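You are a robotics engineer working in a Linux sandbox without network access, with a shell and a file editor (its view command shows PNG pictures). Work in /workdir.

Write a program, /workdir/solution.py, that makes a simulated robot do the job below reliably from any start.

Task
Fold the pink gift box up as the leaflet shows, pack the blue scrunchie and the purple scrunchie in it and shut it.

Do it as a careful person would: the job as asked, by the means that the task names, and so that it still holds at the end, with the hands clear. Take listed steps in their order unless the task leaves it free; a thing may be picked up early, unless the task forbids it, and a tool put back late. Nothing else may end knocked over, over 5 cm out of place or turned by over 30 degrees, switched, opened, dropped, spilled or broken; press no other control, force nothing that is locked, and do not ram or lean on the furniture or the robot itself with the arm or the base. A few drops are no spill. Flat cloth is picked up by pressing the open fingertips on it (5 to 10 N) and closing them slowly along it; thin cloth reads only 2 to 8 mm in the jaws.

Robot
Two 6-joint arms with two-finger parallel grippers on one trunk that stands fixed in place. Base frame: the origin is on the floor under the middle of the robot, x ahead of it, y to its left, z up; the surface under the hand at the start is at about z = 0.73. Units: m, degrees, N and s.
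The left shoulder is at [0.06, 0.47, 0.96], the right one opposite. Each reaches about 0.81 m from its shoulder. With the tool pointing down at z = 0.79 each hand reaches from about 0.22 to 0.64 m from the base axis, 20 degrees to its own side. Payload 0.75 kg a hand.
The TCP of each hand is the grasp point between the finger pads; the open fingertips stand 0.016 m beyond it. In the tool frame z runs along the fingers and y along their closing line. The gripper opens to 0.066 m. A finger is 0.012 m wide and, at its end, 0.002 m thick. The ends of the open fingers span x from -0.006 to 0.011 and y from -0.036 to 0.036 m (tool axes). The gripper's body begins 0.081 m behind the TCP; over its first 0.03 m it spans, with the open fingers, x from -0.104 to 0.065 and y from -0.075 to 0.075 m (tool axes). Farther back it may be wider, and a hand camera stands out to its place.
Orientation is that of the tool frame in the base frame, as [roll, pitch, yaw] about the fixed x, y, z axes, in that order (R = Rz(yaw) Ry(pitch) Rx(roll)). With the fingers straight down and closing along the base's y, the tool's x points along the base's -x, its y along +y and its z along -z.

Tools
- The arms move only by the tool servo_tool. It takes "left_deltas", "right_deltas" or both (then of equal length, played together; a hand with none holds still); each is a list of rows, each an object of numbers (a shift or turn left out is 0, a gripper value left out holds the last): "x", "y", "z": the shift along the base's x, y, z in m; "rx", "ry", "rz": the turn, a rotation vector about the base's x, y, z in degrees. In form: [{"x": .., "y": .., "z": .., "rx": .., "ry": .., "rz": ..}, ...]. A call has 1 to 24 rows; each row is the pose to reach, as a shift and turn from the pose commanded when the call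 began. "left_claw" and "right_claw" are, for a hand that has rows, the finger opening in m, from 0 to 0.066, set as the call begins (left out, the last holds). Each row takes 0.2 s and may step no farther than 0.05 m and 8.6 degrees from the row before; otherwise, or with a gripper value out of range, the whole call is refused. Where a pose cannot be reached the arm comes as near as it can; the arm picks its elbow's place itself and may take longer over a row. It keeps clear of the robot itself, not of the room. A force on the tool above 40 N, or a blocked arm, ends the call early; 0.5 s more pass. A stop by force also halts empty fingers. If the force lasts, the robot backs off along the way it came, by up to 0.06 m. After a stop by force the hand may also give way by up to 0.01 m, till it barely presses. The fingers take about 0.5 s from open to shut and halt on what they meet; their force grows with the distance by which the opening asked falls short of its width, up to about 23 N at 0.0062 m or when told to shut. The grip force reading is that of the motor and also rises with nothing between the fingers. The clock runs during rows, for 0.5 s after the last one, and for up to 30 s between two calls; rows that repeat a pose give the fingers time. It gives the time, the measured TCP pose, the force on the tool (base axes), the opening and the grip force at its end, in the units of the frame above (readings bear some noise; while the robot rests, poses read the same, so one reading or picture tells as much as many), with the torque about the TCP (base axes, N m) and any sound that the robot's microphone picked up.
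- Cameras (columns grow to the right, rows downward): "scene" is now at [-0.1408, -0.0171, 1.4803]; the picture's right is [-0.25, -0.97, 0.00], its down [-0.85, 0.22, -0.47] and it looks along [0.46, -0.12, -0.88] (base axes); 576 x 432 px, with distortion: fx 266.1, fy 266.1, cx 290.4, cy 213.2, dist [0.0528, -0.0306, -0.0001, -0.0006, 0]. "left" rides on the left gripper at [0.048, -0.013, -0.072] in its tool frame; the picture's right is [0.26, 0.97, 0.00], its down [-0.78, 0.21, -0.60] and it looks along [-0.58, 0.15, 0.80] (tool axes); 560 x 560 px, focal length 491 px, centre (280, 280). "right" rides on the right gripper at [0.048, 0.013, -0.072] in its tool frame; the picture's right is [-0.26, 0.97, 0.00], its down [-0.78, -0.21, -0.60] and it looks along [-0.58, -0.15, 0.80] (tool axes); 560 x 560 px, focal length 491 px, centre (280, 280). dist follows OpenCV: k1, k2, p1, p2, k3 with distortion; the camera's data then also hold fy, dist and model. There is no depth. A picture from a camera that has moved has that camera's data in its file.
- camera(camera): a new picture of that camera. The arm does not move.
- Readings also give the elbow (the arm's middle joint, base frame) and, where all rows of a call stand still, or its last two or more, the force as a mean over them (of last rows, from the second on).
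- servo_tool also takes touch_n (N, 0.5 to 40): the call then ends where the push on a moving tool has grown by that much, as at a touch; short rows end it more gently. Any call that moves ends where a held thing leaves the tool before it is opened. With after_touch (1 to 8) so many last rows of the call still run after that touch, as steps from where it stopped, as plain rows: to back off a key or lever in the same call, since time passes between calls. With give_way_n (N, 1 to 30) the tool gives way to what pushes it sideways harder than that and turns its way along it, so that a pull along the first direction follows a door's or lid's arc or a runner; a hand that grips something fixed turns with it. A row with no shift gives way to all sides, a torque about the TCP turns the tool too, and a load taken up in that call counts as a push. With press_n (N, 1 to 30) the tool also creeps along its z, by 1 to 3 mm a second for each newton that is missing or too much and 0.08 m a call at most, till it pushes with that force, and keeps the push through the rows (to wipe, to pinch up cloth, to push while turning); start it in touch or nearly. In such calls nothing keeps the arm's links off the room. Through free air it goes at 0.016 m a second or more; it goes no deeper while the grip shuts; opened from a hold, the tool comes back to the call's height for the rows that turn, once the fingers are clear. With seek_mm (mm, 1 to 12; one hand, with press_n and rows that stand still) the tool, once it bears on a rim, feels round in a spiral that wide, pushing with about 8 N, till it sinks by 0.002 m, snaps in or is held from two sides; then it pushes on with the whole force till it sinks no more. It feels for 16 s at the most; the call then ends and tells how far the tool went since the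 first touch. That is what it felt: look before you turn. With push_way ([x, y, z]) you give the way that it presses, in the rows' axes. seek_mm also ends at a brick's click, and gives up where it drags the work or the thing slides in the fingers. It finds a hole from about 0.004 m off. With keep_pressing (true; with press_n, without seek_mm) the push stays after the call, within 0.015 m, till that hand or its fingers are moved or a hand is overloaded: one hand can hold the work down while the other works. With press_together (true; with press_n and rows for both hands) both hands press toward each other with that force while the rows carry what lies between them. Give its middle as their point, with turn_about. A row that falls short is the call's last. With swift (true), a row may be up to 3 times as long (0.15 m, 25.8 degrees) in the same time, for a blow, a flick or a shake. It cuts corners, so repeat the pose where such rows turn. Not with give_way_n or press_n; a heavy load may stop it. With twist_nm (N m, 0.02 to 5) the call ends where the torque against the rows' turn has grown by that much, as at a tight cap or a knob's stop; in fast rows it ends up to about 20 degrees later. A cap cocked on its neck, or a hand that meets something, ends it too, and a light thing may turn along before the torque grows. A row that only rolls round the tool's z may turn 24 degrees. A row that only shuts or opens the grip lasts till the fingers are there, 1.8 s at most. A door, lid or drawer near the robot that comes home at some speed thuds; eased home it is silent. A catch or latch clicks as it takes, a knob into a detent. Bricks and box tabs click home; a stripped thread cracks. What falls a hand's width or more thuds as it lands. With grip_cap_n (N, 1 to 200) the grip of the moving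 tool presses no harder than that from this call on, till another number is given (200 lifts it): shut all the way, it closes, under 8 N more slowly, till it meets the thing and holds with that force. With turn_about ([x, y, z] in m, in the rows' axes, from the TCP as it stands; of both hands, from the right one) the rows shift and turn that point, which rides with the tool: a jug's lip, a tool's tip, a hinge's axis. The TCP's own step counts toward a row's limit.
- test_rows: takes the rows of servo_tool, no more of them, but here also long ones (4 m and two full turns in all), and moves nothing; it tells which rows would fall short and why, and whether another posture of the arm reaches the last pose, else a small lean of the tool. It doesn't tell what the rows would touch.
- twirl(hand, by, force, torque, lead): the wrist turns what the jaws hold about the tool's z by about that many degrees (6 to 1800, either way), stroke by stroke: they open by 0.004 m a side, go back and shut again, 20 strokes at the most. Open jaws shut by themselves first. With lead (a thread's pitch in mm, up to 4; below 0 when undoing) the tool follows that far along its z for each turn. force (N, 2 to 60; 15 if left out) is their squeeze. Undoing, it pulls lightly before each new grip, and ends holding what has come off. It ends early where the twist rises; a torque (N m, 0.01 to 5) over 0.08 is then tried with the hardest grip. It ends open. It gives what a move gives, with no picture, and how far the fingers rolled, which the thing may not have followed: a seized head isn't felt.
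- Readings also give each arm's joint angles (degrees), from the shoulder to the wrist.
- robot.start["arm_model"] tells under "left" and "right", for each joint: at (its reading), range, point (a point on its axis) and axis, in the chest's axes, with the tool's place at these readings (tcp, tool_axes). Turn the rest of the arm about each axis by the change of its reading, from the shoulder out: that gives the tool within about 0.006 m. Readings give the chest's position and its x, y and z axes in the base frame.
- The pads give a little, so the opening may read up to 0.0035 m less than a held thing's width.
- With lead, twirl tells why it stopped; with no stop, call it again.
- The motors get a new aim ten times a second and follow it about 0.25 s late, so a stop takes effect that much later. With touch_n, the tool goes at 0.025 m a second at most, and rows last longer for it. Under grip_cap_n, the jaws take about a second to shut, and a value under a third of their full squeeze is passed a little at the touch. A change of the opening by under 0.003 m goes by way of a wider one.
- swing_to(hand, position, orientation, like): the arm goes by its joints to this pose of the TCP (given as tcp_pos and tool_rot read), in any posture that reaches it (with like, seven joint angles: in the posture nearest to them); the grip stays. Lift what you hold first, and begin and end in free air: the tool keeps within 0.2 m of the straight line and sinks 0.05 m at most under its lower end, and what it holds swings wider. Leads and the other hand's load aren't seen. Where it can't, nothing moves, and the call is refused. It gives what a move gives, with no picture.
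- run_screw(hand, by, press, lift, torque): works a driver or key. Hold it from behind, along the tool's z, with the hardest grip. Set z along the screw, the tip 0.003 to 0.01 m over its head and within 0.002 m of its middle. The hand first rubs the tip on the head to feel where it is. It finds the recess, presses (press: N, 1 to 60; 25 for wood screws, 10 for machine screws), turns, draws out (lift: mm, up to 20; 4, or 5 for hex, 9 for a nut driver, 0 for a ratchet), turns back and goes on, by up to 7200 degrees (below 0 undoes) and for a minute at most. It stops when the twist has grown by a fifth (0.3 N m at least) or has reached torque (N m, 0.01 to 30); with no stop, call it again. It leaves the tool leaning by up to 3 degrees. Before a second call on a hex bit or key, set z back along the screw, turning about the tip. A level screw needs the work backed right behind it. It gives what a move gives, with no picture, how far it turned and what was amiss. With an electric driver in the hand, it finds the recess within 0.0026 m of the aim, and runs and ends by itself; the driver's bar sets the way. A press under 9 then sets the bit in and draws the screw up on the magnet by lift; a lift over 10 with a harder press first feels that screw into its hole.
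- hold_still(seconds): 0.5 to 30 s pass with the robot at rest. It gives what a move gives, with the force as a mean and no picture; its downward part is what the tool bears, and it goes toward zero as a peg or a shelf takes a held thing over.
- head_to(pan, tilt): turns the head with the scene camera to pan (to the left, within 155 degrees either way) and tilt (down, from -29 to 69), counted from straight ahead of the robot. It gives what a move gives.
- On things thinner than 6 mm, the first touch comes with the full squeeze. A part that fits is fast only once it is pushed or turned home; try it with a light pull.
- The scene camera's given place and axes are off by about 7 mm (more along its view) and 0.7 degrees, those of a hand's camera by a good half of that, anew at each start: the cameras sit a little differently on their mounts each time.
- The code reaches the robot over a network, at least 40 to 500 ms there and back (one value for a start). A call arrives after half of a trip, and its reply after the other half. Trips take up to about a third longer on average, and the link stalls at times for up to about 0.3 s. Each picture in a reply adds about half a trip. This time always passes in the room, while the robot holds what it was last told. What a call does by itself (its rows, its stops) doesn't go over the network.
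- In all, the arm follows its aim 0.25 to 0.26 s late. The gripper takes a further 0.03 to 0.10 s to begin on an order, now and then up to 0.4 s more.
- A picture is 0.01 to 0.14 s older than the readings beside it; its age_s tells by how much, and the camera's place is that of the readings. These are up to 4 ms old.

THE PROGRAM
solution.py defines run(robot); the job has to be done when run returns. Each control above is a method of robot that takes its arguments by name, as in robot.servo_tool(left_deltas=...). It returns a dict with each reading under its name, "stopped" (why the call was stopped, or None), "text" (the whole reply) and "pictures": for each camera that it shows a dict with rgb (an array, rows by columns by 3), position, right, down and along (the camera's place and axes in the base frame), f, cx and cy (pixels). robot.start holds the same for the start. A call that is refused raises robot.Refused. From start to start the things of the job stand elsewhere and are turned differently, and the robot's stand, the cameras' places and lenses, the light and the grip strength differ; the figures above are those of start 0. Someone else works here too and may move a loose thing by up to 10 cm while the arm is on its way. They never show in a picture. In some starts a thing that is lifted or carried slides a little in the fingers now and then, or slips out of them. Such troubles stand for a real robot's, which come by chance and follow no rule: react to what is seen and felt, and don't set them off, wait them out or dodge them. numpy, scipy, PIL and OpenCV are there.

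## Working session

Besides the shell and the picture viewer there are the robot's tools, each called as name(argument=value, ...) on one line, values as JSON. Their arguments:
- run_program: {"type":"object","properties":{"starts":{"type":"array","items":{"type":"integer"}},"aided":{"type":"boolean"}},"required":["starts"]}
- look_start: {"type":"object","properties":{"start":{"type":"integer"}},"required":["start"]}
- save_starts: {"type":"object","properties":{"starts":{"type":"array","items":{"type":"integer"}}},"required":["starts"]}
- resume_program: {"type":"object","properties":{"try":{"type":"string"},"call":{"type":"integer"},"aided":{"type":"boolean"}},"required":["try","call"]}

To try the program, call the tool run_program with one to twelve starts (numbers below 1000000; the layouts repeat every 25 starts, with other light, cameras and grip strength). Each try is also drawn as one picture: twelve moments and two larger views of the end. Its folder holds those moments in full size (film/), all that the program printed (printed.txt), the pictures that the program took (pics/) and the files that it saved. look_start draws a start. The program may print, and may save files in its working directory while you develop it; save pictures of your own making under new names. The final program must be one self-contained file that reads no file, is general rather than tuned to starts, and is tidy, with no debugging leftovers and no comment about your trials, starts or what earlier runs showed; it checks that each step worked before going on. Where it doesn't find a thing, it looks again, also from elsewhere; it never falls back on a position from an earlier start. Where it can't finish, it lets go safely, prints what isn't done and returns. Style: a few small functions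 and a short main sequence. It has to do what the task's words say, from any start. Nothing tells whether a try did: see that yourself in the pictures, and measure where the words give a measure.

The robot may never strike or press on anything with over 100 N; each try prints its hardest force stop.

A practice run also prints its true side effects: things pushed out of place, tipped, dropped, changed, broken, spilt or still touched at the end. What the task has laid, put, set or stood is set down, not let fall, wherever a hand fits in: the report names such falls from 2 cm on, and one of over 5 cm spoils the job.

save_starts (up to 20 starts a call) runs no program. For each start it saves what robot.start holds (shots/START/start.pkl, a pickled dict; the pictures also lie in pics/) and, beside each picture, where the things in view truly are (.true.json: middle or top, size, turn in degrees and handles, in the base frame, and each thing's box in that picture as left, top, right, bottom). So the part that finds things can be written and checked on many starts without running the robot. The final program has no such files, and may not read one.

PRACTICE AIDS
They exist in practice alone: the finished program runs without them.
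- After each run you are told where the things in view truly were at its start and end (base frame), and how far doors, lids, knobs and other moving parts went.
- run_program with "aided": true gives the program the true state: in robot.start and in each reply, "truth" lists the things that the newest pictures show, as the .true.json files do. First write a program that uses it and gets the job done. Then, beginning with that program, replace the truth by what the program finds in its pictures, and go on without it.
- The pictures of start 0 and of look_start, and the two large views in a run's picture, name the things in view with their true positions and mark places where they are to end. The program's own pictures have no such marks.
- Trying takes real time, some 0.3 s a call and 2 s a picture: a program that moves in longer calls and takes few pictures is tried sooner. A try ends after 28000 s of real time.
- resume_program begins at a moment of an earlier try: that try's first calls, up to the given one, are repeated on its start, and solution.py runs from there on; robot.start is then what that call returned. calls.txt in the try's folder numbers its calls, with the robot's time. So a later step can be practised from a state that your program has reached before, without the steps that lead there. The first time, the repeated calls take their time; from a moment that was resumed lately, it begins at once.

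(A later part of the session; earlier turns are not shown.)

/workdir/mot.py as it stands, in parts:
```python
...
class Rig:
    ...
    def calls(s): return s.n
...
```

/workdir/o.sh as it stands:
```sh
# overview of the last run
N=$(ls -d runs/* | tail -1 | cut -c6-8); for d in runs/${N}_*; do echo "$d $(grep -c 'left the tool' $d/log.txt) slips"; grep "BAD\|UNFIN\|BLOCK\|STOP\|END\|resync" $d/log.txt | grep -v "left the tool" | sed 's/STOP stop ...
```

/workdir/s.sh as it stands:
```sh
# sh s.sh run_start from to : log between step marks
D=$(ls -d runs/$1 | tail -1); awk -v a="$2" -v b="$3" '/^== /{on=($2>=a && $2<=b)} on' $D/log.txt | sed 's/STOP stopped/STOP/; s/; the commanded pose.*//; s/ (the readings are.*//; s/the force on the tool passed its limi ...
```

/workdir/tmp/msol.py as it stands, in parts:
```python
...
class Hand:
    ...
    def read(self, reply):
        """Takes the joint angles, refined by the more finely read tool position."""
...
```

run_program(starts=[69,71,62,56,51,52,67,73], aided=true)

```text
start 69: the program ran to its end; ended at 1061 s after 594 calls; force stops 0; side effects: none; picture: runs/056_start69/film.png
truly, at the start (base frame, m): pink gift box middle [0.343, 0.157, 0.731], turned -171.0 degrees; blue scrunchie middle [0.531, 0.397, 0.739], turned -154.0 degrees; pink gift box inside top [0.344, 0.155, 0.733], turned -171.0 degrees; purple scrunchie middle [0.393, -0.177, 0.739], turned -90.0 degrees; pink gift box right lid wing middle [0.271, -0.031, 0.731], turned to 0.0 degrees (shut 90.0, open 0.0); pink gift box lid middle [0.369, -0.013, 0.731], turned to -0.0 degrees (shut 90.0, open 0.0); pink gift box lid flap middle [0.381, -0.091, 0.731], turned to 0.0 degrees (shut 90.0, open 0.0); pink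 gift box right back ear middle [0.247, 0.053, 0.731], turned to 0.0 degrees (shut 90.0, open 0.0); pink gift box inner wall middle [0.321, 0.299, 0.731], turned to -0.0 degrees (shut 90.0, open 0.0); pink gift box wall top middle [0.326, 0.272, 0.731], turned to -0.0 degrees (shut 90.0, open 0.0); pink gift box front wall middle [0.33, 0.245, 0.731], turned to -0.0 degrees (shut 90.0, open 0.0); pink gift box back wall middle [0.357, 0.069, 0.731], turned to -0.0 degrees (shut 90.0, open 0.0); pink gift box left front ear middle [0.439, 0.263, 0.731], turned to -0.0 degrees (shut 90.0, open 0.0); pink gift box left lid wing middle [0.469, -0.001, 0.731], turned to 0.0 degrees (shut 90.0, open 0.0); pink gift box right front ear middle [0.22, 0.229, 0.731], turned to -0.0 degrees (shut 90.0, open 0.0); pink gift box right side middle [0.233, 0.14, 0.731], turned to -0.0 degrees (shut 90.0, open 0.0)
truly, at the end (base frame, m): pink gift box middle [0.376, 0.049, 0.731], turned -180.0 degrees; blue shorts middle [0.351, 0.671, 0.748], its own corners (two of the hem, then the upper outer ends) [[0.363, 0.788, 0.76], [0.351, 0.64, 0.731], [0.34, 0.714, 0.732], [0.403, 0.742, 0.766]], the middle of its top edge [0.397, 0.764, 0.732], 30% lying open; pink gift box wall top middle [0.376, 0.11, 0.781], turned to 79.2 degrees (shut 90.0, open 0.0); pink gift box right front ear middle [0.318, 0.109, 0.756], turned to 89.6 degrees (shut 90.0, open 0.0); pink gift box front wall middle [0.376, 0.113, 0.756], turned to 89.5 degrees (shut 90.0, open 0.0); pink gift box inner wall middle [0.376, 0.106, 0.758], turned to 99.9 degrees (shut 90.0, open 0.0); pink gift box lid flap middle [0.376, 0.101, 0.761], turned to 87.4 degrees (shut 90.0, open 0.0); pink gift box right side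 middle [0.29, 0.048, 0.756], turned to 89.9 degrees (shut 90.0, open 0.0); pink gift box right lid wing middle [0.295, 0.044, 0.763], turned to 93.9 degrees (shut 90.0, open 0.0); pink gift box lid middle [0.376, 0.042, 0.781], turned to 92.3 degrees (shut 90.0, open 0.0); pink gift box back wall middle [0.376, -0.017, 0.756], turned to 87.5 degrees (shut 90.0, open 0.0); pink gift box left lid wing middle [0.457, 0.045, 0.763], turned to 94.3 degrees (shut 90.0, open 0.0); pink gift box left side middle [0.462, 0.049, 0.756], turned to 91.4 degrees (shut 90.0, open 0.0)
truly, parts that move: pink gift box right lid wing turns from 90 (shut) to 0 (open) degrees: 0 at the start, 0 to 172 on the way, 93.9 at the end; pink gift box lid turns from 90 (shut) to 0 (open) degrees: -0 at the start, -0.1 to 92.6 on the way, 92.3 at the end; pink gift box lid flap turns from 90 (shut) to 0 (open) degrees: 0 at the start, 0 to 142.3 on the way, 87.4 at the end; pink gift box right back ear turns from 90 (shut) to 0 (open) degrees: 0 at the start, -78.9 to 172 on the way, 90.7 at the end; pink gift box inner wall turns from 90 (shut) to 0 (open) degrees: -0 at the start, -0 to 155 on the way, 99.9 at the end; pink gift box wall top turns from 90 (shut) to 0 (open) degrees: -0 at the start, -0.3 to 82.4 on the way, 79.2 at the end; pink gift box front wall turns from 90 (shut) to 0 (open) degrees: -0 at the start, -0.2 to 90.7 on the way, 89.5 at the end; pink gift box back wall turns from 90 (shut) to 0 (open) degrees: -0 at the start, -1.1 to 90.7 on the way, 87.5 at the end

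start 71: the program ran to its end; ended at 1150 s after 551 calls; force stops 0; side effects: none; picture: runs/056_start71/film.png
truly, at the start (base frame, m): pink gift box middle [0.451, 0.027, 0.731], turned -15.0 degrees; blue scrunchie middle [0.544, 0.461, 0.739], turned 12.0 degrees; pink gift box inside top [0.452, 0.028, 0.733], turned -15.0 degrees; purple scrunchie middle [0.334, -0.208, 0.739], turned 138.0 degrees; pink gift box left front ear middle [0.321, -0.031, 0.731], turned to -0.0 degrees (shut 90.0, open 0.0); pink gift box left side middle [0.344, 0.056, 0.731], turned to -0.0 degrees (shut 90.0, open 0.0); pink gift box wall top middle [0.421, -0.086, 0.731], turned to -0.0 degrees (shut 90.0, open 0.0); pink gift box front wall middle [0.428, -0.059, 0.731], turned to -0.0 degrees (shut 90.0, open 0.0); pink gift box inner wall middle [0.414, -0.112, 0.731], turned to -0.0 degrees (shut 90.0, open 0.0); pink gift box left back ear middle [0.367, 0.141, 0.731], turned to 0.0 degrees (shut 90.0, open 0.0); pink gift box left lid wing middle [0.4, 0.222, 0.731], turned to 0.0 degrees (shut 90.0, open 0.0); pink gift box lid middle [0.496, 0.193, 0.731], turned to -0.0 degrees (shut 90.0, open 0.0); pink gift box back wall middle [0.474, 0.113, 0.731], turned to -0.0 degrees (shut 90.0, open 0.0); pink gift box lid flap middle [0.516, 0.269, 0.731], turned to 0.0 degrees (shut 90.0, open 0.0); pink gift box right front ear middle [0.535, -0.089, 0.731], turned to -0.0 degrees (shut 90.0, open 0.0); pink gift box right side middle [0.559, -0.002, 0.731], turned to -0.0 degrees (shut 90.0, open 0.0)
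truly, at the end (base frame, m): pink gift box wall top middle [0.371, -0.106, 0.781], turned to 81.8 degrees (shut 90.0, open 0.0); blue shorts middle [0.401, 0.671, 0.748], its own corners (two of the hem, then the upper outer ends) [[0.413, 0.788, 0.76], [0.402, 0.64, 0.731], [0.39, 0.714, 0.732], [0.453, 0.742, 0.766]], the middle of its top edge [0.447, 0.764, 0.732], 30% lying open; pink gift box inner wall middle [0.371, -0.102, 0.757], turned to 97.3 degrees (shut 90.0, open 0.0); pink gift box lid flap middle [0.371, -0.097, 0.76], turned to 87.3 degrees (shut 90.0, open 0.0); pink gift box left side middle [0.285, -0.043, 0.756], turned to 90.3 degrees (shut 90.0, open 0.0); pink gift box lid middle [0.372, -0.038, 0.78], turned to 92.4 degrees (shut 90.0, open 0.0); pink gift box back wall middle [0.373, 0.021, 0.756], turned to 87.6 degrees (shut 90.0, open 0.0); pink gift box right lid wing middle [0.452, -0.042, 0.762], turned to 95.7 degrees (shut 90.0, open 0.0); pink gift box right side middle [0.457, -0.046, 0.756], turned to 91.4 degrees (shut 90.0, open 0.0)
truly, parts that move: pink gift box left front ear turns from 90 (shut) to 0 (open) degrees: -0 at the start, -77.7 to 172 on the way, 89.6 at the end; pink gift box left side turns from 90 (shut) to 0 (open) degrees: -0 at the start, -0 to 160.8 on the way, 90.3 at the end; pink gift box wall top turns from 90 (shut) to 0 (open) degrees: -0 at the start, -0.2 to 83.1 on the way, 81.8 at the end; pink gift box front wall turns from 90 (shut) to 0 (open) degrees: -0 at the start, -0.2 to 90.7 on the way, 89.5 at the end; pink gift box inner wall turns from 90 (shut) to 0 (open) degrees: -0 at the start, -0 to 154.4 on the way, 97.3 at the end; pink gift box left back ear turns from 90 (shut) to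 0 (open) degrees: 0 at the start, -77.7 to 172 on the way, 91.3 at the end; pink gift box left lid wing turns from 90 (shut) to 0 (open) degrees: 0 at the start, 0 to 172 on the way, 95.8 at the end; pink gift box lid turns from 90 (shut) to 0 (open) degrees: -0 at the start, -0.1 to 92.6 on the way, 92.4 at the end

start 62: the program ran to its end; ended at 1057 s after 588 calls; force stops 0; side effects: none; picture: runs/056_start62/film.png
truly, at the start (base frame, m): pink gift box middle [0.372, 0.119, 0.731], turned 168.0 degrees; blue scrunchie middle [0.441, 0.359, 0.739], turned -101.0 degrees; pink gift box inside top [0.372, 0.117, 0.733], turned 168.0 degrees; purple scrunchie middle [0.368, -0.211, 0.739], turned 59.0 degrees; pink gift box inner wall middle [0.401, 0.26, 0.731], turned to -0.0 degrees (shut 90.0, open 0.0); pink gift box wall top middle [0.396, 0.233, 0.731], turned to -0.0 degrees (shut 90.0, open 0.0); pink gift box right front ear middle [0.282, 0.229, 0.731], turned to -0.0 degrees (shut 90.0, open 0.0); pink gift box front wall middle [0.39, 0.206, 0.731], turned to -0.0 degrees (shut 90.0, open 0.0); pink gift box right side middle [0.263, 0.141, 0.731], turned to -0.0 degrees (shut 90.0, open 0.0); pink gift box left front ear middle [0.499, 0.184, 0.731], turned to -0.0 degrees (shut 90.0, open 0.0); pink gift box right lid wing middle [0.239, -0.033, 0.731], turned to 0.0 degrees (shut 90.0, open 0.0); pink gift box lid middle [0.337, -0.05, 0.731], turned to -0.0 degrees (shut 90.0, open 0.0); pink gift box back wall middle [0.354, 0.032, 0.731], turned to -0.0 degrees (shut 90.0, open 0.0); pink gift box right back ear middle [0.246, 0.055, 0.731], turned to 0.0 degrees (shut 90.0, open 0.0); pink gift box lid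 flap middle [0.322, -0.127, 0.731], turned to 0.0 degrees (shut 90.0, open 0.0); pink gift box left side middle [0.481, 0.096, 0.731], turned to -0.0 degrees (shut 90.0, open 0.0)
truly, at the end (base frame, m): pink gift box middle [0.372, 0.05, 0.731], turned -179.0 degrees; blue shorts middle [0.301, 0.621, 0.748], its own corners (two of the hem, then the upper outer ends) [[0.313, 0.738, 0.76], [0.301, 0.59, 0.731], [0.29, 0.664, 0.732], [0.353, 0.692, 0.766]], the middle of its top edge [0.347, 0.714, 0.732], 30% lying open; pink gift box wall top middle [0.371, 0.111, 0.781], turned to 79.0 degrees (shut 90.0, open 0.0); pink gift box right front ear middle [0.313, 0.11, 0.756], turned to 89.6 degrees (shut 90.0, open 0.0); pink gift box front wall middle [0.371, 0.114, 0.756], turned to 89.5 degrees (shut 90.0, open 0.0); pink gift box inner wall middle [0.371, 0.107, 0.758], turned to 100.0 degrees (shut 90.0, open 0.0); pink gift box lid flap middle [0.371, 0.102, 0.761], turned to 87.5 degrees (shut 90.0, open 0.0); folded blue shorts middle [0.549, 0.623, 0.753], turned -89.0 degrees; folded blue shorts middle [0.538, 0.612, 0.737], turned -91.0 degrees; pink gift box right side middle [0.285, 0.048, 0.756], turned to 89.9 degrees (shut 90.0, open 0.0); pink gift box right lid wing middle [0.291, 0.044, 0.763], turned to 94.0 degrees (shut 90.0, open 0.0); pink gift box lid middle [0.372, 0.043, 0.781], turned to 92.2 degrees (shut 90.0, open 0.0); pink gift box left lid wing middle [0.452, 0.047, 0.763], turned to 94.0 degrees (shut 90.0, open 0.0); pink gift box left side middle [0.457, 0.051, 0.756], turned to 91.4 degrees (shut 90.0, open 0.0); pink gift box back wall middle [0.373, -0.015, 0.756], turned to 87.5 degrees (shut 90.0, open 0.0)
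truly, parts that move: pink gift box inner wall turns from 90 (shut) to 0 (open) degrees: -0 at the start, -0 to 154.9 on the way, 100 at the end; pink gift box wall top turns from 90 (shut) to 0 (open) degrees: -0 at the start, -0.1 to 81 on the way, 79 at the end; pink gift box right front ear turns from 90 (shut) to 0 (open) degrees: -0 at the start, -73.4 to 172 on the way, 89.6 at the end; pink gift box front wall turns from 90 (shut) to 0 (open) degrees: -0 at the start, -0.2 to 90.6 on the way, 89.5 at the end; pink gift box right side turns from 90 (shut) to 0 (open) degrees: -0 at the start, -0 to 160.5 on the way, 89.9 at the end; pink gift box left front ear turns from 90 (shut) to 0 (open) degrees: -0 at the start, -77.3 to 172 on the way, 89.6 at the end; pink gift box right lid wing turns from 90 (shut) to 0 (open) degrees: 0 at the start, 0 to 172 on the way, 94 at the end; pink gift box lid turns from 90 (shut) to 0 (open) degrees: -0 at the start, -0.1 to 92.7 on the way, 92.2 at the end

start 56: the program ran to its end; ended at 867 s after 511 calls; force stops 0; side effects: none; picture: runs/056_start56/film.png
truly, at the start (base frame, m): pink gift box middle [0.414, 0.01, 0.731], turned -24.0 degrees; blue scrunchie middle [0.428, 0.401, 0.739], turned -90.0 degrees; pink gift box inside top [0.415, 0.011, 0.733], turned -24.0 degrees; purple scrunchie middle [0.545, -0.28, 0.739], turned -51.0 degrees; pink gift box left lid wing middle [0.393, 0.21, 0.731], turned to 0.0 degrees (shut 90.0, open 0.0); pink gift box left back ear middle [0.348, 0.135, 0.731], turned to 0.0 degrees (shut 90.0, open 0.0); pink gift box inner wall middle [0.356, -0.122, 0.731], turned to -0.0 degrees (shut 90.0, open 0.0); pink gift box wall top middle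 [0.367, -0.097, 0.731], turned to -0.0 degrees (shut 90.0, open 0.0); pink gift box front wall middle [0.378, -0.072, 0.731], turned to -0.0 degrees (shut 90.0, open 0.0); pink gift box lid middle [0.484, 0.167, 0.731], turned to -0.0 degrees (shut 90.0, open 0.0); pink gift box back wall middle [0.45, 0.091, 0.731], turned to -0.0 degrees (shut 90.0, open 0.0); pink gift box left front ear middle [0.276, -0.028, 0.731], turned to -0.0 degrees (shut 90.0, open 0.0); pink gift box lid flap middle [0.516, 0.239, 0.731], turned to 0.0 degrees (shut 90.0, open 0.0); pink gift box left side middle [0.312, 0.055, 0.731], turned to -0.0 degrees (shut 90.0, open 0.0); pink gift box right front ear middle [0.479, -0.118, 0.731], turned to -0.0 degrees (shut 90.0, open 0.0); pink gift box right side middle [0.516, -0.035, 0.731], turned to -0.0 degrees (shut 90.0, open 0.0)
truly, at the end (base frame, m): pink gift box middle [0.379, -0.034, 0.732], turned 5.0 degrees; blue scrunchie middle [0.428, 0.401, 0.739], turned -90.0 degrees; pink gift box inside top [0.379, -0.033, 0.733], turned 5.0 degrees; purple scrunchie middle [0.545, -0.28, 0.739], turned -51.0 degrees; pink gift box lid flap middle [0.358, 0.216, 0.732], turned to 0.5 degrees (shut 90.0, open 0.0); blue shorts middle [0.401, 0.621, 0.748], its own corners (two of the hem, then the upper outer ends) [[0.413, 0.738, 0.76], [0.401, 0.59, 0.731], [0.39, 0.664, 0.732], [0.453, 0.692, 0.766]], the middle of its top edge [0.447, 0.714, 0.732], 30% lying open; pink gift box left lid wing middle [0.264, 0.131, 0.732], turned to 0.9 degrees (shut 90.0, open 0.0); pink gift box lid middle [0.364, 0.137, 0.732], turned to 0.0 degrees (shut 90.0, open 0.0); pink gift box wall top middle [0.385, -0.095, 0.781], turned to 80.8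 degrees (shut 90.0, open 0.0); pink gift box front wall middle [0.385, -0.099, 0.756], turned to 89.5 degrees (shut 90.0, open 0.0); pink gift box right lid wing middle [0.464, 0.149, 0.732], turned to 0.5 degrees (shut 90.0, open 0.0); pink gift box inner wall middle [0.384, -0.091, 0.757], turned to 98.2 degrees (shut 90.0, open 0.0); pink gift box right front ear middle [0.442, -0.09, 0.757], turned to 89.6 degrees (shut 90.0, open 0.0); pink gift box left side middle [0.293, -0.042, 0.756], turned to 88.8 degrees (shut 90.0, open 0.0); pink gift box back wall middle [0.372, 0.054, 0.732], turned to -0.1 degrees (shut 90.0, open 0.0); pink gift box right back ear middle [0.434, 0.029, 0.757], turned to 93.9 degrees (shut 90.0, open 0.0)
truly, parts that move: pink gift box left lid wing turns from 90 (shut) to 0 (open) degrees: 0 at the start, 0 to 0.9 on the way, 0.9 at the end; pink gift box left back ear turns from 90 (shut) to 0 (open) degrees: 0 at the start, -76.1 to 172 on the way, 93.6 at the end; pink gift box inner wall turns from 90 (shut) to 0 (open) degrees: -0 at the start, -0 to 154.9 on the way, 98.2 at the end; pink gift box wall top turns from 90 (shut) to 0 (open) degrees: -0 at the start, -0.2 to 83 on the way, 80.8 at the end; pink gift box front wall turns from 90 (shut) to 0 (open) degrees: -0 at the start, -0.2 to 90.6 on the way, 89.5 at the end; pink gift box lid turns from 90 (shut) to 0 (open) degrees: -0 at the start, -0.2 to 0.2 on the way, 0 at the end; pink gift box back wall turns from 90 (shut) to 0 (open) degrees: -0 at the start, -0.7 to 0.2 on the way, -0.1 at the end; pink gift box left front ear turns from 90 (shut) to 0 (open) degrees: -0 at the start, -77.2 to 172 on the way, 89.6 at the end
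Stopped (Unfinished: folding the far wing). Not done: the wings, the flap, the back wall, the scrunchies, the lid.

start 51: the program ran to its end; ended at 1192 s after 598 calls; force stops 0; side effects: none; picture: runs/056_start51/film.png
truly, at the start (base frame, m): pink gift box middle [0.421, 0.004, 0.731], turned 46.0 degrees; blue scrunchie middle [0.608, 0.21, 0.739], turned -83.0 degrees; pink gift box inside top [0.42, 0.005, 0.733], turned 46.0 degrees; purple scrunchie middle [0.291, -0.216, 0.739], turned 47.0 degrees; pink gift box right lid wing middle [0.366, 0.198, 0.731], turned to 0.0 degrees (shut 90.0, open 0.0); pink gift box right back ear middle [0.436, 0.145, 0.731], turned to 0.0 degrees (shut 90.0, open 0.0); pink gift box lid middle [0.298, 0.124, 0.731], turned to -0.0 degrees (shut 90.0, open 0.0); pink gift box back wall middle [0.358, 0.066, 0.731], turned to -0.0 degrees (shut 90.0, open 0.0); pink gift box lid flap middle [0.242, 0.179, 0.731], turned to -0.0 degrees (shut 90.0, open 0.0); pink gift box right side middle [0.499, 0.083, 0.731], turned to -0.0 degrees (shut 90.0, open 0.0); pink gift box left front ear middle [0.408, -0.138, 0.731], turned to -0.0 degrees (shut 90.0, open 0.0); pink gift box left lid wing middle [0.226, 0.055, 0.731], turned to 0.0 degrees (shut 90.0, open 0.0); pink gift box left back ear middle [0.281, -0.014, 0.731], turned to 0.0 degrees (shut 90.0, open 0.0); pink gift box left side middle [0.344, -0.076, 0.731], turned to -0.0 degrees (shut 90.0, open 0.0); pink gift box right front ear middle [0.563, 0.02, 0.731], turned to -0.0 degrees (shut 90.0, open 0.0); pink gift box wall top middle [0.505, -0.078, 0.731], turned to -0.0 degrees (shut 90.0, open 0.0)
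truly, at the end (base frame, m): blue shorts middle [0.351, 0.571, 0.748], its own corners (two of the hem, then the upper outer ends) [[0.363, 0.688, 0.76], [0.351, 0.54, 0.731], [0.34, 0.614, 0.732], [0.403, 0.642, 0.766]], the middle of its top edge [0.397, 0.664, 0.732], 30% lying open; pink gift box wall top middle [0.371, -0.107, 0.781], turned to 80.8 degrees (shut 90.0, open 0.0); pink gift box front wall middle [0.371, -0.11, 0.756], turned to 89.5 degrees (shut 90.0, open 0.0); pink gift box inner wall middle [0.371, -0.103, 0.757], turned to 98.3 degrees (shut 90.0, open 0.0); pink gift box lid flap middle [0.371, -0.098, 0.763], turned to 88.1 degrees (shut 90.0, open 0.0); pink gift box left side middle [0.286, -0.045, 0.756], turned to 90.0 degrees (shut 90.0, open 0.0); pink gift box left lid wing middle [0.292, -0.041, 0.764], turned to 94.5 degrees (shut 90.0, open 0.0); pink gift box lid middle [0.372, -0.039, 0.782], turned to 91.5 degrees (shut 90.0, open 0.0); folded blue shorts middle [0.599, 0.573, 0.753], turned -89.0 degrees; folded blue shorts middle [0.588, 0.562, 0.737], turned -91.0 degrees; pink gift box right lid wing middle [0.453, -0.043, 0.764], turned to 95.2 degrees (shut 90.0, open 0.0); pink gift box right side middle [0.458, -0.047, 0.756], turned to 91.4 degrees (shut 90.0, open 0.0); pink gift box back wall middle [0.373, 0.019, 0.756], turned to 87.5 degrees (shut 90.0, open 0.0)
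truly, parts that move: pink gift box right lid wing turns from 90 (shut) to 0 (open) degrees: 0 at the start, 0 to 172 on the way, 95.2 at the end; pink gift box right back ear turns from 90 (shut) to 0 (open) degrees: 0 at the start, -77.9 to 172 on the way, 91.5 at the end; pink gift box lid turns from 90 (shut) to 0 (open) degrees: -0 at the start, -0.2 to 92.6 on the way, 91.5 at the end; pink gift box back wall turns from 90 (shut) to 0 (open) degrees: -0 at the start, -1.1 to 90.7 on the way, 87.5 at the end; pink gift box lid flap turns from 90 (shut) to 0 (open) degrees: -0 at the start, -0 to 146.9 on the way, 88.1 at the end; pink gift box right side turns from 90 (shut) to 0 (open) degrees: -0 at the start, -0 to 160.9 on the way, 91.4 at the end; pink gift box left front ear turns from 90 (shut) to 0 (open) degrees: -0 at the start, -74.3 to 172 on the way, 89.6 at the end; pink gift box left lid wing turns from 90 (shut) to 0 (open) degrees: 0 at the start, 0 to 172 on the way, 94.5 at the end

start 52: the program ran to its end; ended at 1032 s after 573 calls; force stops 0; side effects: none; picture: runs/056_start52/film.png
truly, at the start (base frame, m): pink gift box middle [0.457, -0.037, 0.731], turned 17.0 degrees; blue scrunchie middle [0.644, 0.208, 0.739], turned 123.0 degrees; pink gift box inside top [0.456, -0.035, 0.733], turned 17.0 degrees; purple scrunchie middle [0.59, -0.32, 0.739], turned -173.0 degrees; pink gift box left front ear middle [0.378, -0.156, 0.731], turned to -0.0 degrees (shut 90.0, open 0.0); pink gift box left lid wing middle [0.309, 0.1, 0.731], turned to 0.0 degrees (shut 90.0, open 0.0); pink gift box inner wall middle [0.5, -0.174, 0.731], turned to -0.0 degrees (shut 90.0, open 0.0); pink gift box wall top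 middle [0.492, -0.148, 0.731], turned to -0.0 degrees (shut 90.0, open 0.0); pink gift box front wall middle [0.483, -0.122, 0.731], turned to -0.0 degrees (shut 90.0, open 0.0); pink gift box left side middle [0.351, -0.07, 0.731], turned to -0.0 degrees (shut 90.0, open 0.0); pink gift box lid middle [0.405, 0.127, 0.731], turned to -0.0 degrees (shut 90.0, open 0.0); pink gift box lid flap middle [0.382, 0.203, 0.731], turned to 0.0 degrees (shut 90.0, open 0.0); pink gift box left back ear middle [0.325, 0.014, 0.731], turned to 0.0 degrees (shut 90.0, open 0.0); pink gift box back wall middle [0.43, 0.048, 0.731], turned to -0.0 degrees (shut 90.0, open 0.0); pink gift box right lid wing middle [0.5, 0.16, 0.731], turned to 0.0 degrees (shut 90.0, open 0.0); pink gift box right back ear middle [0.536, 0.08, 0.731], turned to 0.0 degrees (shut 90.0, open 0.0)
truly, at the end (base frame, m): blue shorts middle [0.451, 0.521, 0.748], its own corners (two of the hem, then the upper outer ends) [[0.463, 0.638, 0.76], [0.451, 0.49, 0.731], [0.44, 0.564, 0.732], [0.503, 0.592, 0.766]], the middle of its top edge [0.497, 0.614, 0.732], 30% lying open; pink gift box wall top middle [0.376, -0.104, 0.781], turned to 77.3 degrees (shut 90.0, open 0.0); pink gift box front wall middle [0.376, -0.107, 0.756], turned to 89.6 degrees (shut 90.0, open 0.0); pink gift box inner wall middle [0.376, -0.1, 0.758], turned to 101.7 degrees (shut 90.0, open 0.0); pink gift box lid flap middle [0.376, -0.095, 0.761], turned to 87.5 degrees (shut 90.0, open 0.0); pink gift box left side middle [0.291, -0.041, 0.756], turned to 89.8 degrees (shut 90.0, open 0.0); pink gift box left lid wing middle [0.297, -0.037, 0.763], turned to 94.5 degrees (shut 90.0, open 0.0); pink gift box lid middle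 [0.377, -0.035, 0.781], turned to 92.1 degrees (shut 90.0, open 0.0); pink gift box right lid wing middle [0.458, -0.039, 0.763], turned to 94.1 degrees (shut 90.0, open 0.0); pink gift box right side middle [0.463, -0.044, 0.756], turned to 91.4 degrees (shut 90.0, open 0.0); pink gift box back wall middle [0.378, 0.023, 0.756], turned to 87.5 degrees (shut 90.0, open 0.0)
truly, parts that move: pink gift box left front ear turns from 90 (shut) to 0 (open) degrees: -0 at the start, -74.9 to 172 on the way, 89.6 at the end; pink gift box left lid wing turns from 90 (shut) to 0 (open) degrees: 0 at the start, 0 to 172 on the way, 94.5 at the end; pink gift box inner wall turns from 90 (shut) to 0 (open) degrees: -0 at the start, -0 to 154.8 on the way, 101.7 at the end; pink gift box wall top turns from 90 (shut) to 0 (open) degrees: -0 at the start, -0.2 to 81.9 on the way, 77.3 at the end; pink gift box front wall turns from 90 (shut) to 0 (open) degrees: -0 at the start, -0.2 to 90.6 on the way, 89.6 at the end; pink gift box left side turns from 90 (shut) to 0 (open) degrees: -0 at the start, -0 to 160.5 on the way, 89.8 at the end; pink gift box lid turns from 90 (shut) to 0 (open) degrees: -0 at the start, -0.2 to 92.6 on the way, 92.1 at the end; pink gift box lid flap turns from 90 (shut) to 0 (open) degrees: 0 at the start, 0 to 146.1 on the way, 87.5 at the end

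start 67: the program ran to its end; ended at 1093 s after 572 calls; force stops 0; side effects: none; picture: runs/056_start67/film.png
truly, at the start (base frame, m): pink gift box middle [0.399, -0.029, 0.731], turned 172.0 degrees; blue scrunchie middle [0.441, 0.269, 0.739], turned 91.0 degrees; pink gift box inside top [0.399, -0.031, 0.733], turned 172.0 degrees; purple scrunchie middle [0.648, -0.208, 0.739], turned -22.0 degrees; pink gift box right front ear middle [0.302, 0.076, 0.731], turned to -0.0 degrees (shut 90.0, open 0.0); pink gift box inner wall middle [0.42, 0.114, 0.731], turned to 0.0 degrees (shut 90.0, open 0.0); pink gift box wall top middle [0.416, 0.086, 0.731], turned to -0.0 degrees (shut 90.0, open 0.0); pink gift box front wall middle [0.412, 0.059, 0.731], turned to -0.0 degrees (shut 90.0, open 0.0); pink gift box right side middle [0.289, -0.013, 0.731], turned to -0.0 degrees (shut 90.0, open 0.0); pink gift box left front ear middle [0.522, 0.044, 0.731], turned to -0.0 degrees (shut 90.0, open 0.0); pink gift box right back ear middle [0.276, -0.1, 0.731], turned to 0.0 degrees (shut 90.0, open 0.0); pink gift box left side middle [0.509, -0.045, 0.731], turned to -0.0 degrees (shut 90.0, open 0.0); pink gift box back wall middle [0.386, -0.117, 0.731], turned to -0.0 degrees (shut 90.0, open 0.0); pink gift box left back ear middle [0.496, -0.133, 0.731], turned to 0.0 degrees (shut 90.0, open 0.0); leaflet middle [0.704, 0.131, 0.863], turned -96.0 degrees; pink gift box right lid wing middle [0.274, -0.187, 0.731], turned to 0.0 degrees (shut 90.0, open 0.0)
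truly, at the end (base frame, m): pink gift box middle [0.377, 0.041, 0.731], turned -180.0 degrees; blue shorts middle [0.401, 0.621, 0.748], its own corners (two of the hem, then the upper outer ends) [[0.413, 0.738, 0.76], [0.402, 0.59, 0.731], [0.39, 0.664, 0.732], [0.453, 0.692, 0.766]], the middle of its top edge [0.447, 0.714, 0.732], 30% lying open; pink gift box wall top middle [0.377, 0.102, 0.781], turned to 80.2 degrees (shut 90.0, open 0.0); pink gift box front wall middle [0.377, 0.105, 0.756], turned to 89.5 degrees (shut 90.0, open 0.0); pink gift box inner wall middle [0.377, 0.098, 0.758], turned to 98.9 degrees (shut 90.0, open 0.0); pink gift box lid flap middle [0.377, 0.094, 0.762], turned to 88.0 degrees (shut 90.0, open 0.0); pink gift box right side middle [0.29, 0.041, 0.756], turned to 89.9 degrees (shut 90.0, open 0.0); pink gift box right lid wing middle [0.296, 0.037, 0.763], turned to 94.7 degrees (shut 90.0, open 0.0); pink gift box lid middle [0.377, 0.034, 0.781], turned to 91.6 degrees (shut 90.0, open 0.0); pink gift box back wall middle [0.377, -0.024, 0.756], turned to 87.5 degrees (shut 90.0, open 0.0); pink gift box left side middle [0.463, 0.041, 0.756], turned to 91.4 degrees (shut 90.0, open 0.0)
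truly, parts that move: pink gift box right front ear turns from 90 (shut) to 0 (open) degrees: -0 at the start, -74.4 to 172 on the way, 89.6 at the end; pink gift box inner wall turns from 90 (shut) to 0 (open) degrees: 0 at the start, 0 to 154.8 on the way, 98.9 at the end; pink gift box wall top turns from 90 (shut) to 0 (open) degrees: -0 at the start, -0.2 to 83.2 on the way, 80.2 at the end; pink gift box front wall turns from 90 (shut) to 0 (open) degrees: -0 at the start, -0.2 to 90.7 on the way, 89.5 at the end; pink gift box right side turns from 90 (shut) to 0 (open) degrees: -0 at the start, -0 to 160.8 on the way, 89.9 at the end; pink gift box left front ear turns from 90 (shut) to 0 (open) degrees: -0 at the start, -75.6 to 172 on the way, 89.6 at the end; pink gift box right back ear turns from 90 (shut) to 0 (open) degrees: 0 at the start, -77.4 to 172 on the way, 90.9 at the end; pink gift box left side turns from 90 (shut) to 0 (open) degrees: -0 at the start, -0 to 160.7 on the way, 91.4 at the end

start 73: the program ran to its end; ended at 1006 s after 558 calls; force stops 0; side effects: none; picture: runs/056_start73/film.png
truly, at the start (base frame, m): pink gift box middle [0.457, 0.003, 0.731], turned -14.0 degrees; blue scrunchie middle [0.674, 0.277, 0.739], turned -141.0 degrees; pink gift box inside top [0.457, 0.004, 0.733], turned -14.0 degrees; purple scrunchie middle [0.36, -0.304, 0.739], turned -122.0 degrees; blue shorts middle [0.401, 0.571, 0.748], its own corners (two of the hem, then the upper outer ends) [[0.413, 0.688, 0.76], [0.401, 0.54, 0.731], [0.39, 0.614, 0.732], [0.453, 0.642, 0.766]], the middle of its top edge [0.447, 0.664, 0.732], 30% lying open; pink gift box left front ear middle [0.327, -0.058, 0.731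], turned to -0.0 degrees (shut 90.0, open 0.0); pink gift box inner wall middle [0.422, -0.137, 0.731], turned to -0.0 degrees (shut 90.0, open 0.0); pink gift box wall top middle [0.428, -0.11, 0.731], turned to -0.0 degrees (shut 90.0, open 0.0); pink gift box left side middle [0.349, 0.03, 0.731], turned to -0.0 degrees (shut 90.0, open 0.0); pink gift box front wall middle [0.435, -0.083, 0.731], turned to -0.0 degrees (shut 90.0, open 0.0); pink gift box left back ear middle [0.37, 0.115, 0.731], turned to 0.0 degrees (shut 90.0, open 0.0); folded blue shorts middle [0.649, 0.573, 0.753], turned -89.0 degrees; pink gift box right front ear middle [0.543, -0.111, 0.731], turned to -0.0 degrees (shut 90.0, open 0.0); folded blue shorts middle [0.638, 0.562, 0.737], turned -91.0 degrees; pink gift box back wall middle [0.478, 0.089, 0.731], turned to -0.0 degrees (shut 90.0, open 0.0); pink gift box right side middle [0.565, -0.024, 0.731], turned to -0.0 degrees (shut 90.0, open 0.0)
truly, at the end (base frame, m): blue shorts middle [0.401, 0.571, 0.748], its own corners (two of the hem, then the upper outer ends) [[0.413, 0.688, 0.76], [0.401, 0.54, 0.731], [0.39, 0.614, 0.732], [0.453, 0.642, 0.766]], the middle of its top edge [0.447, 0.664, 0.732], 30% lying open; pink gift box wall top middle [0.373, -0.11, 0.781], turned to 79.3 degrees (shut 90.0, open 0.0); pink gift box front wall middle [0.373, -0.113, 0.756], turned to 89.5 degrees (shut 90.0, open 0.0); pink gift box inner wall middle [0.373, -0.106, 0.758], turned to 99.8 degrees (shut 90.0, open 0.0); pink gift box lid flap middle [0.373, -0.102, 0.761], turned to 87.4 degrees (shut 90.0, open 0.0); pink gift box left side middle [0.286, -0.049, 0.756], turned to 89.9 degrees (shut 90.0, open 0.0);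 pink gift box left lid wing middle [0.292, -0.045, 0.763], turned to 94.1 degrees (shut 90.0, open 0.0); pink gift box lid middle [0.373, -0.042, 0.781], turned to 92.3 degrees (shut 90.0, open 0.0); pink gift box right lid wing middle [0.454, -0.044, 0.763], turned to 93.7 degrees (shut 90.0, open 0.0); pink gift box right side middle [0.459, -0.048, 0.756], turned to 91.4 degrees (shut 90.0, open 0.0); pink gift box back wall middle [0.372, 0.016, 0.756], turned to 87.5 degrees (shut 90.0, open 0.0); folded blue shorts middle [0.649, 0.573, 0.753], turned -89.0 degrees; folded blue shorts middle [0.638, 0.562, 0.737], turned -91.0 degrees
truly, parts that move: pink gift box left front ear turns from 90 (shut) to 0 (open) degrees: -0 at the start, -77.4 to 172 on the way, 89.6 at the end; pink gift box inner wall turns from 90 (shut) to 0 (open) degrees: -0 at the start, -0 to 153 on the way, 99.8 at the end; pink gift box wall top turns from 90 (shut) to 0 (open) degrees: -0 at the start, -0.1 to 81.1 on the way, 79.3 at the end; pink gift box left side turns from 90 (shut) to 0 (open) degrees: -0 at the start, -0 to 160.8 on the way, 89.9 at the end; pink gift box front wall turns from 90 (shut) to 0 (open) degrees: -0 at the start, -0.2 to 90.6 on the way, 89.5 at the end; pink gift box left back ear turns from 90 (shut) to 0 (open) degrees: 0 at the start, -77.3 to 172 on the way, 90.8 at the end; pink gift box right front ear turns from 90 (shut) to 0 (open) degrees: -0 at the start, -76.8 to 171.5 on the way, 89.6 at the end; pink gift box back wall turns from 90 (shut) to 0 (open) degrees: -0 at the start, -1 to 90.7 on the way, 87.5 at the end
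```

```bash
cd /workdir; sh o.sh 8; sh s.sh 056_start56 6 6 | head -90
```

```text
runs/056_start51 0 slips
resync left False [ 0.7 -1.1  6.3 -0.8  0.1  0.2]
resync left False [ 0.4 -0.3  8.1 -0.6 -0.3  0.2]
598 END 
runs/056_start52 1 slips
573 END 
runs/056_start56 1 slips
UNFINISHED Unfinished('folding the far wing') the wings
511 END 
runs/056_start62 5 slips
588 END 
runs/056_start67 1 slips
572 END 
runs/056_start69 6 slips
594 END 
runs/056_start71 0 slips
381 BADLOOK l [24 12 0] jump [-0 -0 -0] sd31.8 [399 -43 0] err[-1 2 1] nbe:87/95 nw:92/96 fbe:88/97 nw=96
551 END 
runs/056_start73 1 slips
resync left False [ 1.7 -1.7  5.8 -0.5  0.2  0.3]
558 END 
== 6 the wings call 308
310 look l [99 0 0] j[-1 -1 -1] [371 -32 2] err[-6 1 -0] nbe:86/94 fw:1/0 
315 pin r[-0 1 1] w0.0 F12 
317 look l [105 0 0] j[-1 0 0] [371 -32 1] err[-6 1 -1] nbe:86/94 
  felt 0.5 bias 1.6
  felt 0.3 bias 1.1
326  shut l[1 0 -0] w53.4 F11 
329  crimp 24 l[-2 1 -3] w35.5 F9 
334 look l [99 0 0] j[1 -0 0] [370 -32 1] err[-7 2 -2] nbe:86/94 fw:-0/0 
  felt 0.3 bias 1.1
  felt 0.5 bias 0.9
343  shut l[1 2 -0] w56.2 F12 
346  crimp 24 l[-2 2 -3] w35.9 F10 
351 look l [104 0 0] j[1 0 0] [370 -32 2] err[-7 2 -1] nbe:86/94 fbe:87/94 fw:1/0 
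  felt 0.0 bias 0.9
  felt 0.5 bias 0.8
360  shut l[1 1 -0] w55.0 F11 
362  crimp 14 l[-4 2 -3] w42.1 F12 
367  shut l[4 0 0] w51.9 F8 
369  crimp 14 l[1 2 -2] w41.3 F11 
374  shut l[-1 1 -1] w55.8 F13 
376  crimp 14 l[-7 1 -3] w42.9 F16 
381 look l [102 0 0] j[1 -1 0] [370 -32 2] err[-8 1 -1] nbe:86/94 fbe:87/94 fw:-0/1 
  felt -0.2 bias 0.8
  felt 0.5 bias 1.0
390  shut l[1 -1 0] w53.8 F10 
392  crimp 14 l[-2 -0 -2] w41.7 F13 
397  shut l[3 -1 1] w49.9 F10 
399  crimp 14 l[1 2 -2] w41.7 F10 
404  shut l[-2 0 -1] w55.8 F13 
406  crimp 14 l[-6 1 -3] w44.1 F16 
411 look l [103 0 0] j[1 -2 0] [372 -31 3] err[-7 1 -1] nbe:86/94 fbe:86/94 fw:0/0 
  felt 0.0 bias 1.0
  felt 0.6 bias 1.0
420  shut l[-0 1 -0] w56.2 F13 
422  crimp 14 l[-6 2 -3] w42.9 F16 
427  shut l[4 1 0] w51.5 F12 
429  crimp 14 l[2 2 -2] w41.3 F10 
434  shut l[-1 -0 0] w55.0 F15 
436  crimp 14 l[-5 0 -3] w42.1 F16 
441 look l [103 0 0] j[1 -1 0] [372 -30 3] err[-8 2 -2] nbe:86/94 fbe:86/94 fw:2/1 
  felt 0.3 bias 1.0
  felt 0.6 bias 0.7
450  shut l[-0 0 -0] w55.4 F12 
452  crimp 14 l[-5 1 -3] w43.3 F19 
457  shut l[3 1 0] w52.3 F13 
459  crimp 14 l[3 2 -1] w44.5 F10 
464  shut l[-1 1 -1] w56.6 F15 
467  crimp 24 l[-4 1 -3] w36.7 F15 
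472 look l [104 0 0] j[-0 0 0] [373 -30 3] err[-7 2 -1] nbe:86/94 fbe:86/94 fw:3/1 
  felt -0.1 bias 0.7
  felt 0.6 bias 0.9
481  shut l[1 -0 0] w53.8 F14 
483  crimp 14 l[-3 1 -2] w42.9 F14 
488  shut l[3 1 1] w52.3 F12 
490  crimp 14 l[1 2 -2] w41.7 F11 
495  shut l[-1 -0 -0] w56.2 F13 
497  crimp 14 l[-6 0 -3] w43.3 F16 
502 look l [104 0 0] j[0 -1 0] [373 -30 4] err[-7 1 -1] nbe:86/94 fbe:86/94 fw:3/0 
UNFINISHED Unfinished('folding the far wing') the wings
511 END 
```

```bash
cd /workdir; for d in runs/056_* runs/052_*; do echo "$d: $(awk '/^== /{s=$2} /crimp/{printf "%s:%s/%s/%s ", s, $3, $(NF-1-($NF ~ /=/)-($(NF-1) ~ /=/)), ($NF ~ /=/ ? $NF : "-")}' $d/log.txt | cut -c1-420)"; done; ls runs/056_start56/film; grep -n "grip" runs/056_start56/texts.txt | head
```

```text
runs/056_start51: 2:33/w52.8/fs=40 2:33/w53.9/ns=42 4:38/w42.9/inner=38 6:31/w49.1/fw=45 6:31/w51.9/nw=48 7:33/w47.7/flap=47 
runs/056_start52: 2:33/w53.7/ns=43 2:33/w52.2/fs=41 4:38/w44.4/top=6 6:31/w49.8/fw=46 6:31/w49.2/nw=45 7:14/w43.2/flap=3 7:33/w45.3/flap=48 
runs/056_start56: 2:33/w55.4/ns=44 2:33/w57.7/fs=45 4:38/w45.6/top=6 6:24/w35.5/- 6:24/w35.9/- 6:14/w42.1/- 6:14/w41.3/- 6:14/w42.9/- 6:14/w41.7/- 6:14/w41.7/- 6:14/w44.1/- 6:14/w42.9/- 6:14/w41.3/- 6:14/w42.1/- 6:14/w43.3/- 6:14/w44.5/- 6:24/w36.7/- 6:14/w42.9/- 6:14/w41.7/- 6:14/w43.3/- 
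runs/056_start62: 2:33/w53.3/ns=42 2:33/w50.8/fs=40 4:38/w44.3/top=6 6:31/w47.9/fw=43 6:31/w49.6/nw=45 7:33/w47.7/flap=46 
runs/056_start67: 2:33/w53.5/ns=42 2:33/w50.4/fs=40 4:38/w42.7/top=2 6:31/w49.7/fw=46 6:31/w50.0/nw=46 7:33/w48.6/flap=47 
runs/056_start69: 2:33/w50.4/fs=39 2:33/w54.4/ns=43 4:38/w44.4/top=6 6:31/w46.4/fw=43 6:31/w49.2/nw=45 7:33/w47.2/flap=46 
runs/056_start71: 2:33/w54.6/ns=43 2:33/w52.4/fs=41 4:38/w42.2/inner=38 6:31/w36.6/fw=14 6:31/w49.3/nw=46 7:33/w49.0/flap=48 
runs/056_start73: 2:33/w55.4/ns=43 2:33/w54.6/fs=42 4:38/w43.9/top=4 6:31/w48.3/fw=45 6:31/w51.3/nw=47 7:33/w46.9/flap=46 
runs/052_start26: 2:33/w52.8/fs=42 2:33/w53.2/ns=41 4:33/w56.0/inner=15 
runs/052_start30: 2:33/w54.1/ns=43 2:33/w48.8/fs=38 4:33/w54.6/inner=21 
runs/052_start35: 2:33/w53.9/ns=43 2:33/w51.1/fs=41 4:33/w55.3/inner=25 
runs/052_start37: 2:33/w51.5/ns=41 2:33/w39.5/fs=14 4:33/w55.3/top=16 6:31/w37.2/fw=14 6:31/w49.3/nw=44 7:33/w34.0/flap=11 
runs/052_start39: 2:14/w46.8/- 2:14/w47.7/fs=17 2:33/w38.7/fs=9 2:33/w52.5/ns=41 4:33/w40.2/inner=6 6:14/w44.1/- 6:31/w40.2/fw=11 6:14/w44.4/- 6:31/w46.2/nw=43 7:33/w36.3/flap=17 
runs/052_start41: 2:33/w50.7/fs=40 2:33/w55.7/ns=43 4:33/w56.0/top=23 
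runs/052_start44: 2:33/w39.7/fs=10 2:33/w51.7/ns=41 4:33/w37.8/- 4:33/w54.2/top=17 6:31/w49.8/fw=45 6:31/w48.7/nw=46 7:33/w46.2/flap=45 
runs/052_start46: 2:24/w39.5/ns=3 2:33/w54.0/ns=46 2:33/w48.4/fs=38 4:33/w54.5/inner=24 6:24/w38.2/- 6:14/w43.7/- 6:14/w41.2/- 6:31/w49.1/fw=45 6:31/w51.0/nw=48 7:33/w47.5/flap=46 
00_0s.png
01_41s.png
02_65s.png
03_103s.png
04_150s.png
05_211s.png
06_299s.png
07_420s.png
08_584s.png
09_683s.png
10_799s.png
11_867s.png
7:1 left_grip_force: 0.0
15:1 right_grip_force: 0.1
```

```bash
cd /workdir; for s in 51 52 62 67 69 71 73; do echo "-- $s"; sh s.sh 056_start$s 6 6 | grep "shut\|crimp\|felt\|err" | head -8; done; ls runs/056_start56/pics | tail -30 | tr '\n' ' '
```

```text
-- 51
339 look r [154 29 1] j[-1 1 0] [386 -38 3] err[-2 -1 -1] nbe:86/95 
347 look r [159 13 0] j[-6 2 -0] [373 -40 1] err[2 -1 0] nbe:86/95 
349 look l [105 3 3] j[0 0 -1] [373 -39 1] err[2 -0 0] nbe:86/95 fw:1/0 
356 look l [102 0 1] j[-1 -0 0] [370 -38 0] err[-1 1 0] nbe:86/95 
  felt -1.2 bias 1.7
  felt 0.2 bias 2.9
365  shut l[2 1 -0] w56.5 F10 
369  crimp 31 l[3 2 -1] w49.1 F8 fw=45
-- 52
319 look l [101 0 0] j[-1 -0 -1] [377 -31 1] err[-8 -5 -1] nbe:86/95 fw:1/0 
326 look l [98 0 0] j[-1 -0 0] [377 -31 1] err[-8 -6 -1] nbe:86/95 
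  felt -1.9 bias 0.0
  felt 0.6 bias 1.9
335  shut l[2 1 -0] w56.4 F12 
339  crimp 31 l[2 3 -2] w49.8 F8 fw=46
344 look l [98 0 0] j[2 -2 -0] [378 -30 2] err[-7 -5 -1] nbe:86/95 fw:19/19 fw=19
352 look l [79 14 3] j[8 -6 0] [379 -29 5] err[-9 -6 1] nbe:86/95 fw:96/94 fw=94
-- 62
341 look l [104 0 0] j[-0 -1 -1] [371 -29 1] err[-1 2 0] nbe:88/95 fw:0/0 
348 look l [101 0 0] j[-0 0 0] [370 -28 1] err[-2 3 -0] nbe:88/95 
  felt -1.4 bias 0.0
  felt 0.3 bias 1.4
357  shut l[2 -0 0] w54.2 F7 
361  crimp 31 l[4 5 -1] w47.9 F6 fw=43
366 look l [103 0 0] j[3 -3 0] [371 -27 2] err[-3 3 -1] nbe:88/95 fw:17/18 fw=18
374 look l [73 12 0] j[2 -3 0] [372 -25 3] err[-4 3 -1] nbe:88/95 fw:92/94 fw=94
-- 67
315 look r [161 33 2] j[-1 -0 -1] [385 -33 2] err[-0 -4 -0] nbe:86/95 
323 look r [158 11 0] j[-6 1 0] [372 -39 1] err[4 -4 1] nbe:86/95 
325 look l [97 3 5] j[1 2 -1] [372 -39 1] err[4 -4 1] nbe:86/95 fw:0/0 
332 look l [101 0 2] j[-2 -2 0] [369 -37 -0] err[1 -4 -0] nbe:86/95 
  felt -1.7 bias 0.0
  felt 0.5 bias 1.7
341  shut l[0 0 -0] w56.0 F8 
345  crimp 31 l[1 1 -1] w49.7 F7 fw=46
-- 69
347 look l [98 0 0] j[-0 -1 -1] [375 -35 2] err[-5 4 -0] nbe:87/94 fw:1/0 
354 look l [96 0 0] j[-1 -0 0] [375 -34 2] err[-5 5 -0] nbe:87/94 
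  felt -1.7 bias 0.0
  felt 0.6 bias 1.7
363  shut l[1 1 -0] w58.0 F11 
367  crimp 31 l[5 7 -2] w46.4 F5 fw=43
372 look l [105 0 0] j[3 -2 1] [375 -33 2] err[-7 4 -1] nbe:87/94 fw:13/18 fw=18
380 look l [86 1 1] j[3 -4 0] [378 -32 4] err[-6 3 -1] nbe:87/94 fw:93/94 fw=94
-- 71
301 look l [92 1 0] j[-0 -2 -0] [374 -38 -1] err[-1 2 1] nbe:87/95 fbe:88/95 fw:0/0 
308 look l [89 0 0] j[-1 -1 0] [375 -36 -1] err[-0 3 1] nbe:87/95 fbe:88/95 
  felt -0.1 bias 3.8
  felt 0.4 bias 4.0
317  shut l[0 0 0] w56.1 F9 
321  crimp 31 l[-3 2 -4] w36.6 F13 fw=14
326 look l [86 0 0] j[2 -1 0] [376 -36 -1] err[-0 3 0] nbe:87/95 fbe:87/95 fw:13/14 
334 look l [70 15 0] j[1 -2 0] [377 -34 -0] err[-2 3 -1] nbe:87/95 fbe:87/95 fw:92/96 fw=96
-- 73
301 look r [149 48 0] j[0 1 0] [380 -31 3] err[-6 2 -0] nbe:86/94 
309 look r [137 11 0] j[-5 2 0] [372 -39 2] err[-0 3 1] nbe:86/94 
311 look l [103 2 6] j[2 1 -0] [371 -40 1] err[-1 2 0] nbe:86/94 fw:1/0 
318 look l [106 0 1] j[-1 -0 0] [368 -39 1] err[-4 2 1] nbe:86/94 
  felt -0.6 bias 2.6
  felt -0.1 bias 3.3
327  shut l[2 0 0] w55.6 F7 
331  crimp 31 l[2 4 -1] w48.3 F7 fw=45
287_right.json 287_right.png 290_right.json 290_right.png 298_right.json 298_right.png 300_right.json 300_right.png 352_right.json 352_right.png 354_left.json 354_left.png 361_left.json 361_left.png 379_left.json 379_left.png 397_left.json 397_left.png 428_left.json 428_left.png 459_left.json 459_left.png 491_left.json 491_left.png 523_left.json 523_left.png 554_left.json 554_left.png 563_scene.json 563_scene.png 
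```

```bash
cd /workdir; cat build.py; cp -r src tmp/src_056; for s in 51 52 56 62 67 69 71 73; do python3 - <<E
import re
t=open('runs/056_start$s/calls.txt').read().split('\n')
print($s, len(t))
E
done; sed -n 322,330p runs/056_start56/calls.txt | cut -c1-400
```

```text
import sys, base64, pickle, glob
src = ''.join(open(f).read() for f in sorted(glob.glob('src/*.py'))); res = ''; last = 99
for a in sys.argv[1:]:
    if a.endswith('.pkl'): res = base64.b64encode(open(a, 'rb').read()).decode(); print('resume at call', pickle.load(open(a, 'rb'))[1])
    elif a[0] != '-': last = int(a)
open('solution.py', 'w').write(src + 'RESUME = %r\nLAST = %d\nCHEAT = %r\nKEEP = %r\n' % (res, last, '-c' in sys.argv, '-n' not in sys.argv))
51 599
52 574
56 512
62 589
67 573
69 595
71 552
73 559
322 588.4 s servo_tool
323 589.5 s servo_tool
324 590.4 s servo_tool
325 591.5 s servo_tool
326 592.9 s servo_tool
327 595.2 s servo_tool
328 597.5 s servo_tool
329 599.3 s servo_tool
330 600.2 s servo_tool
```

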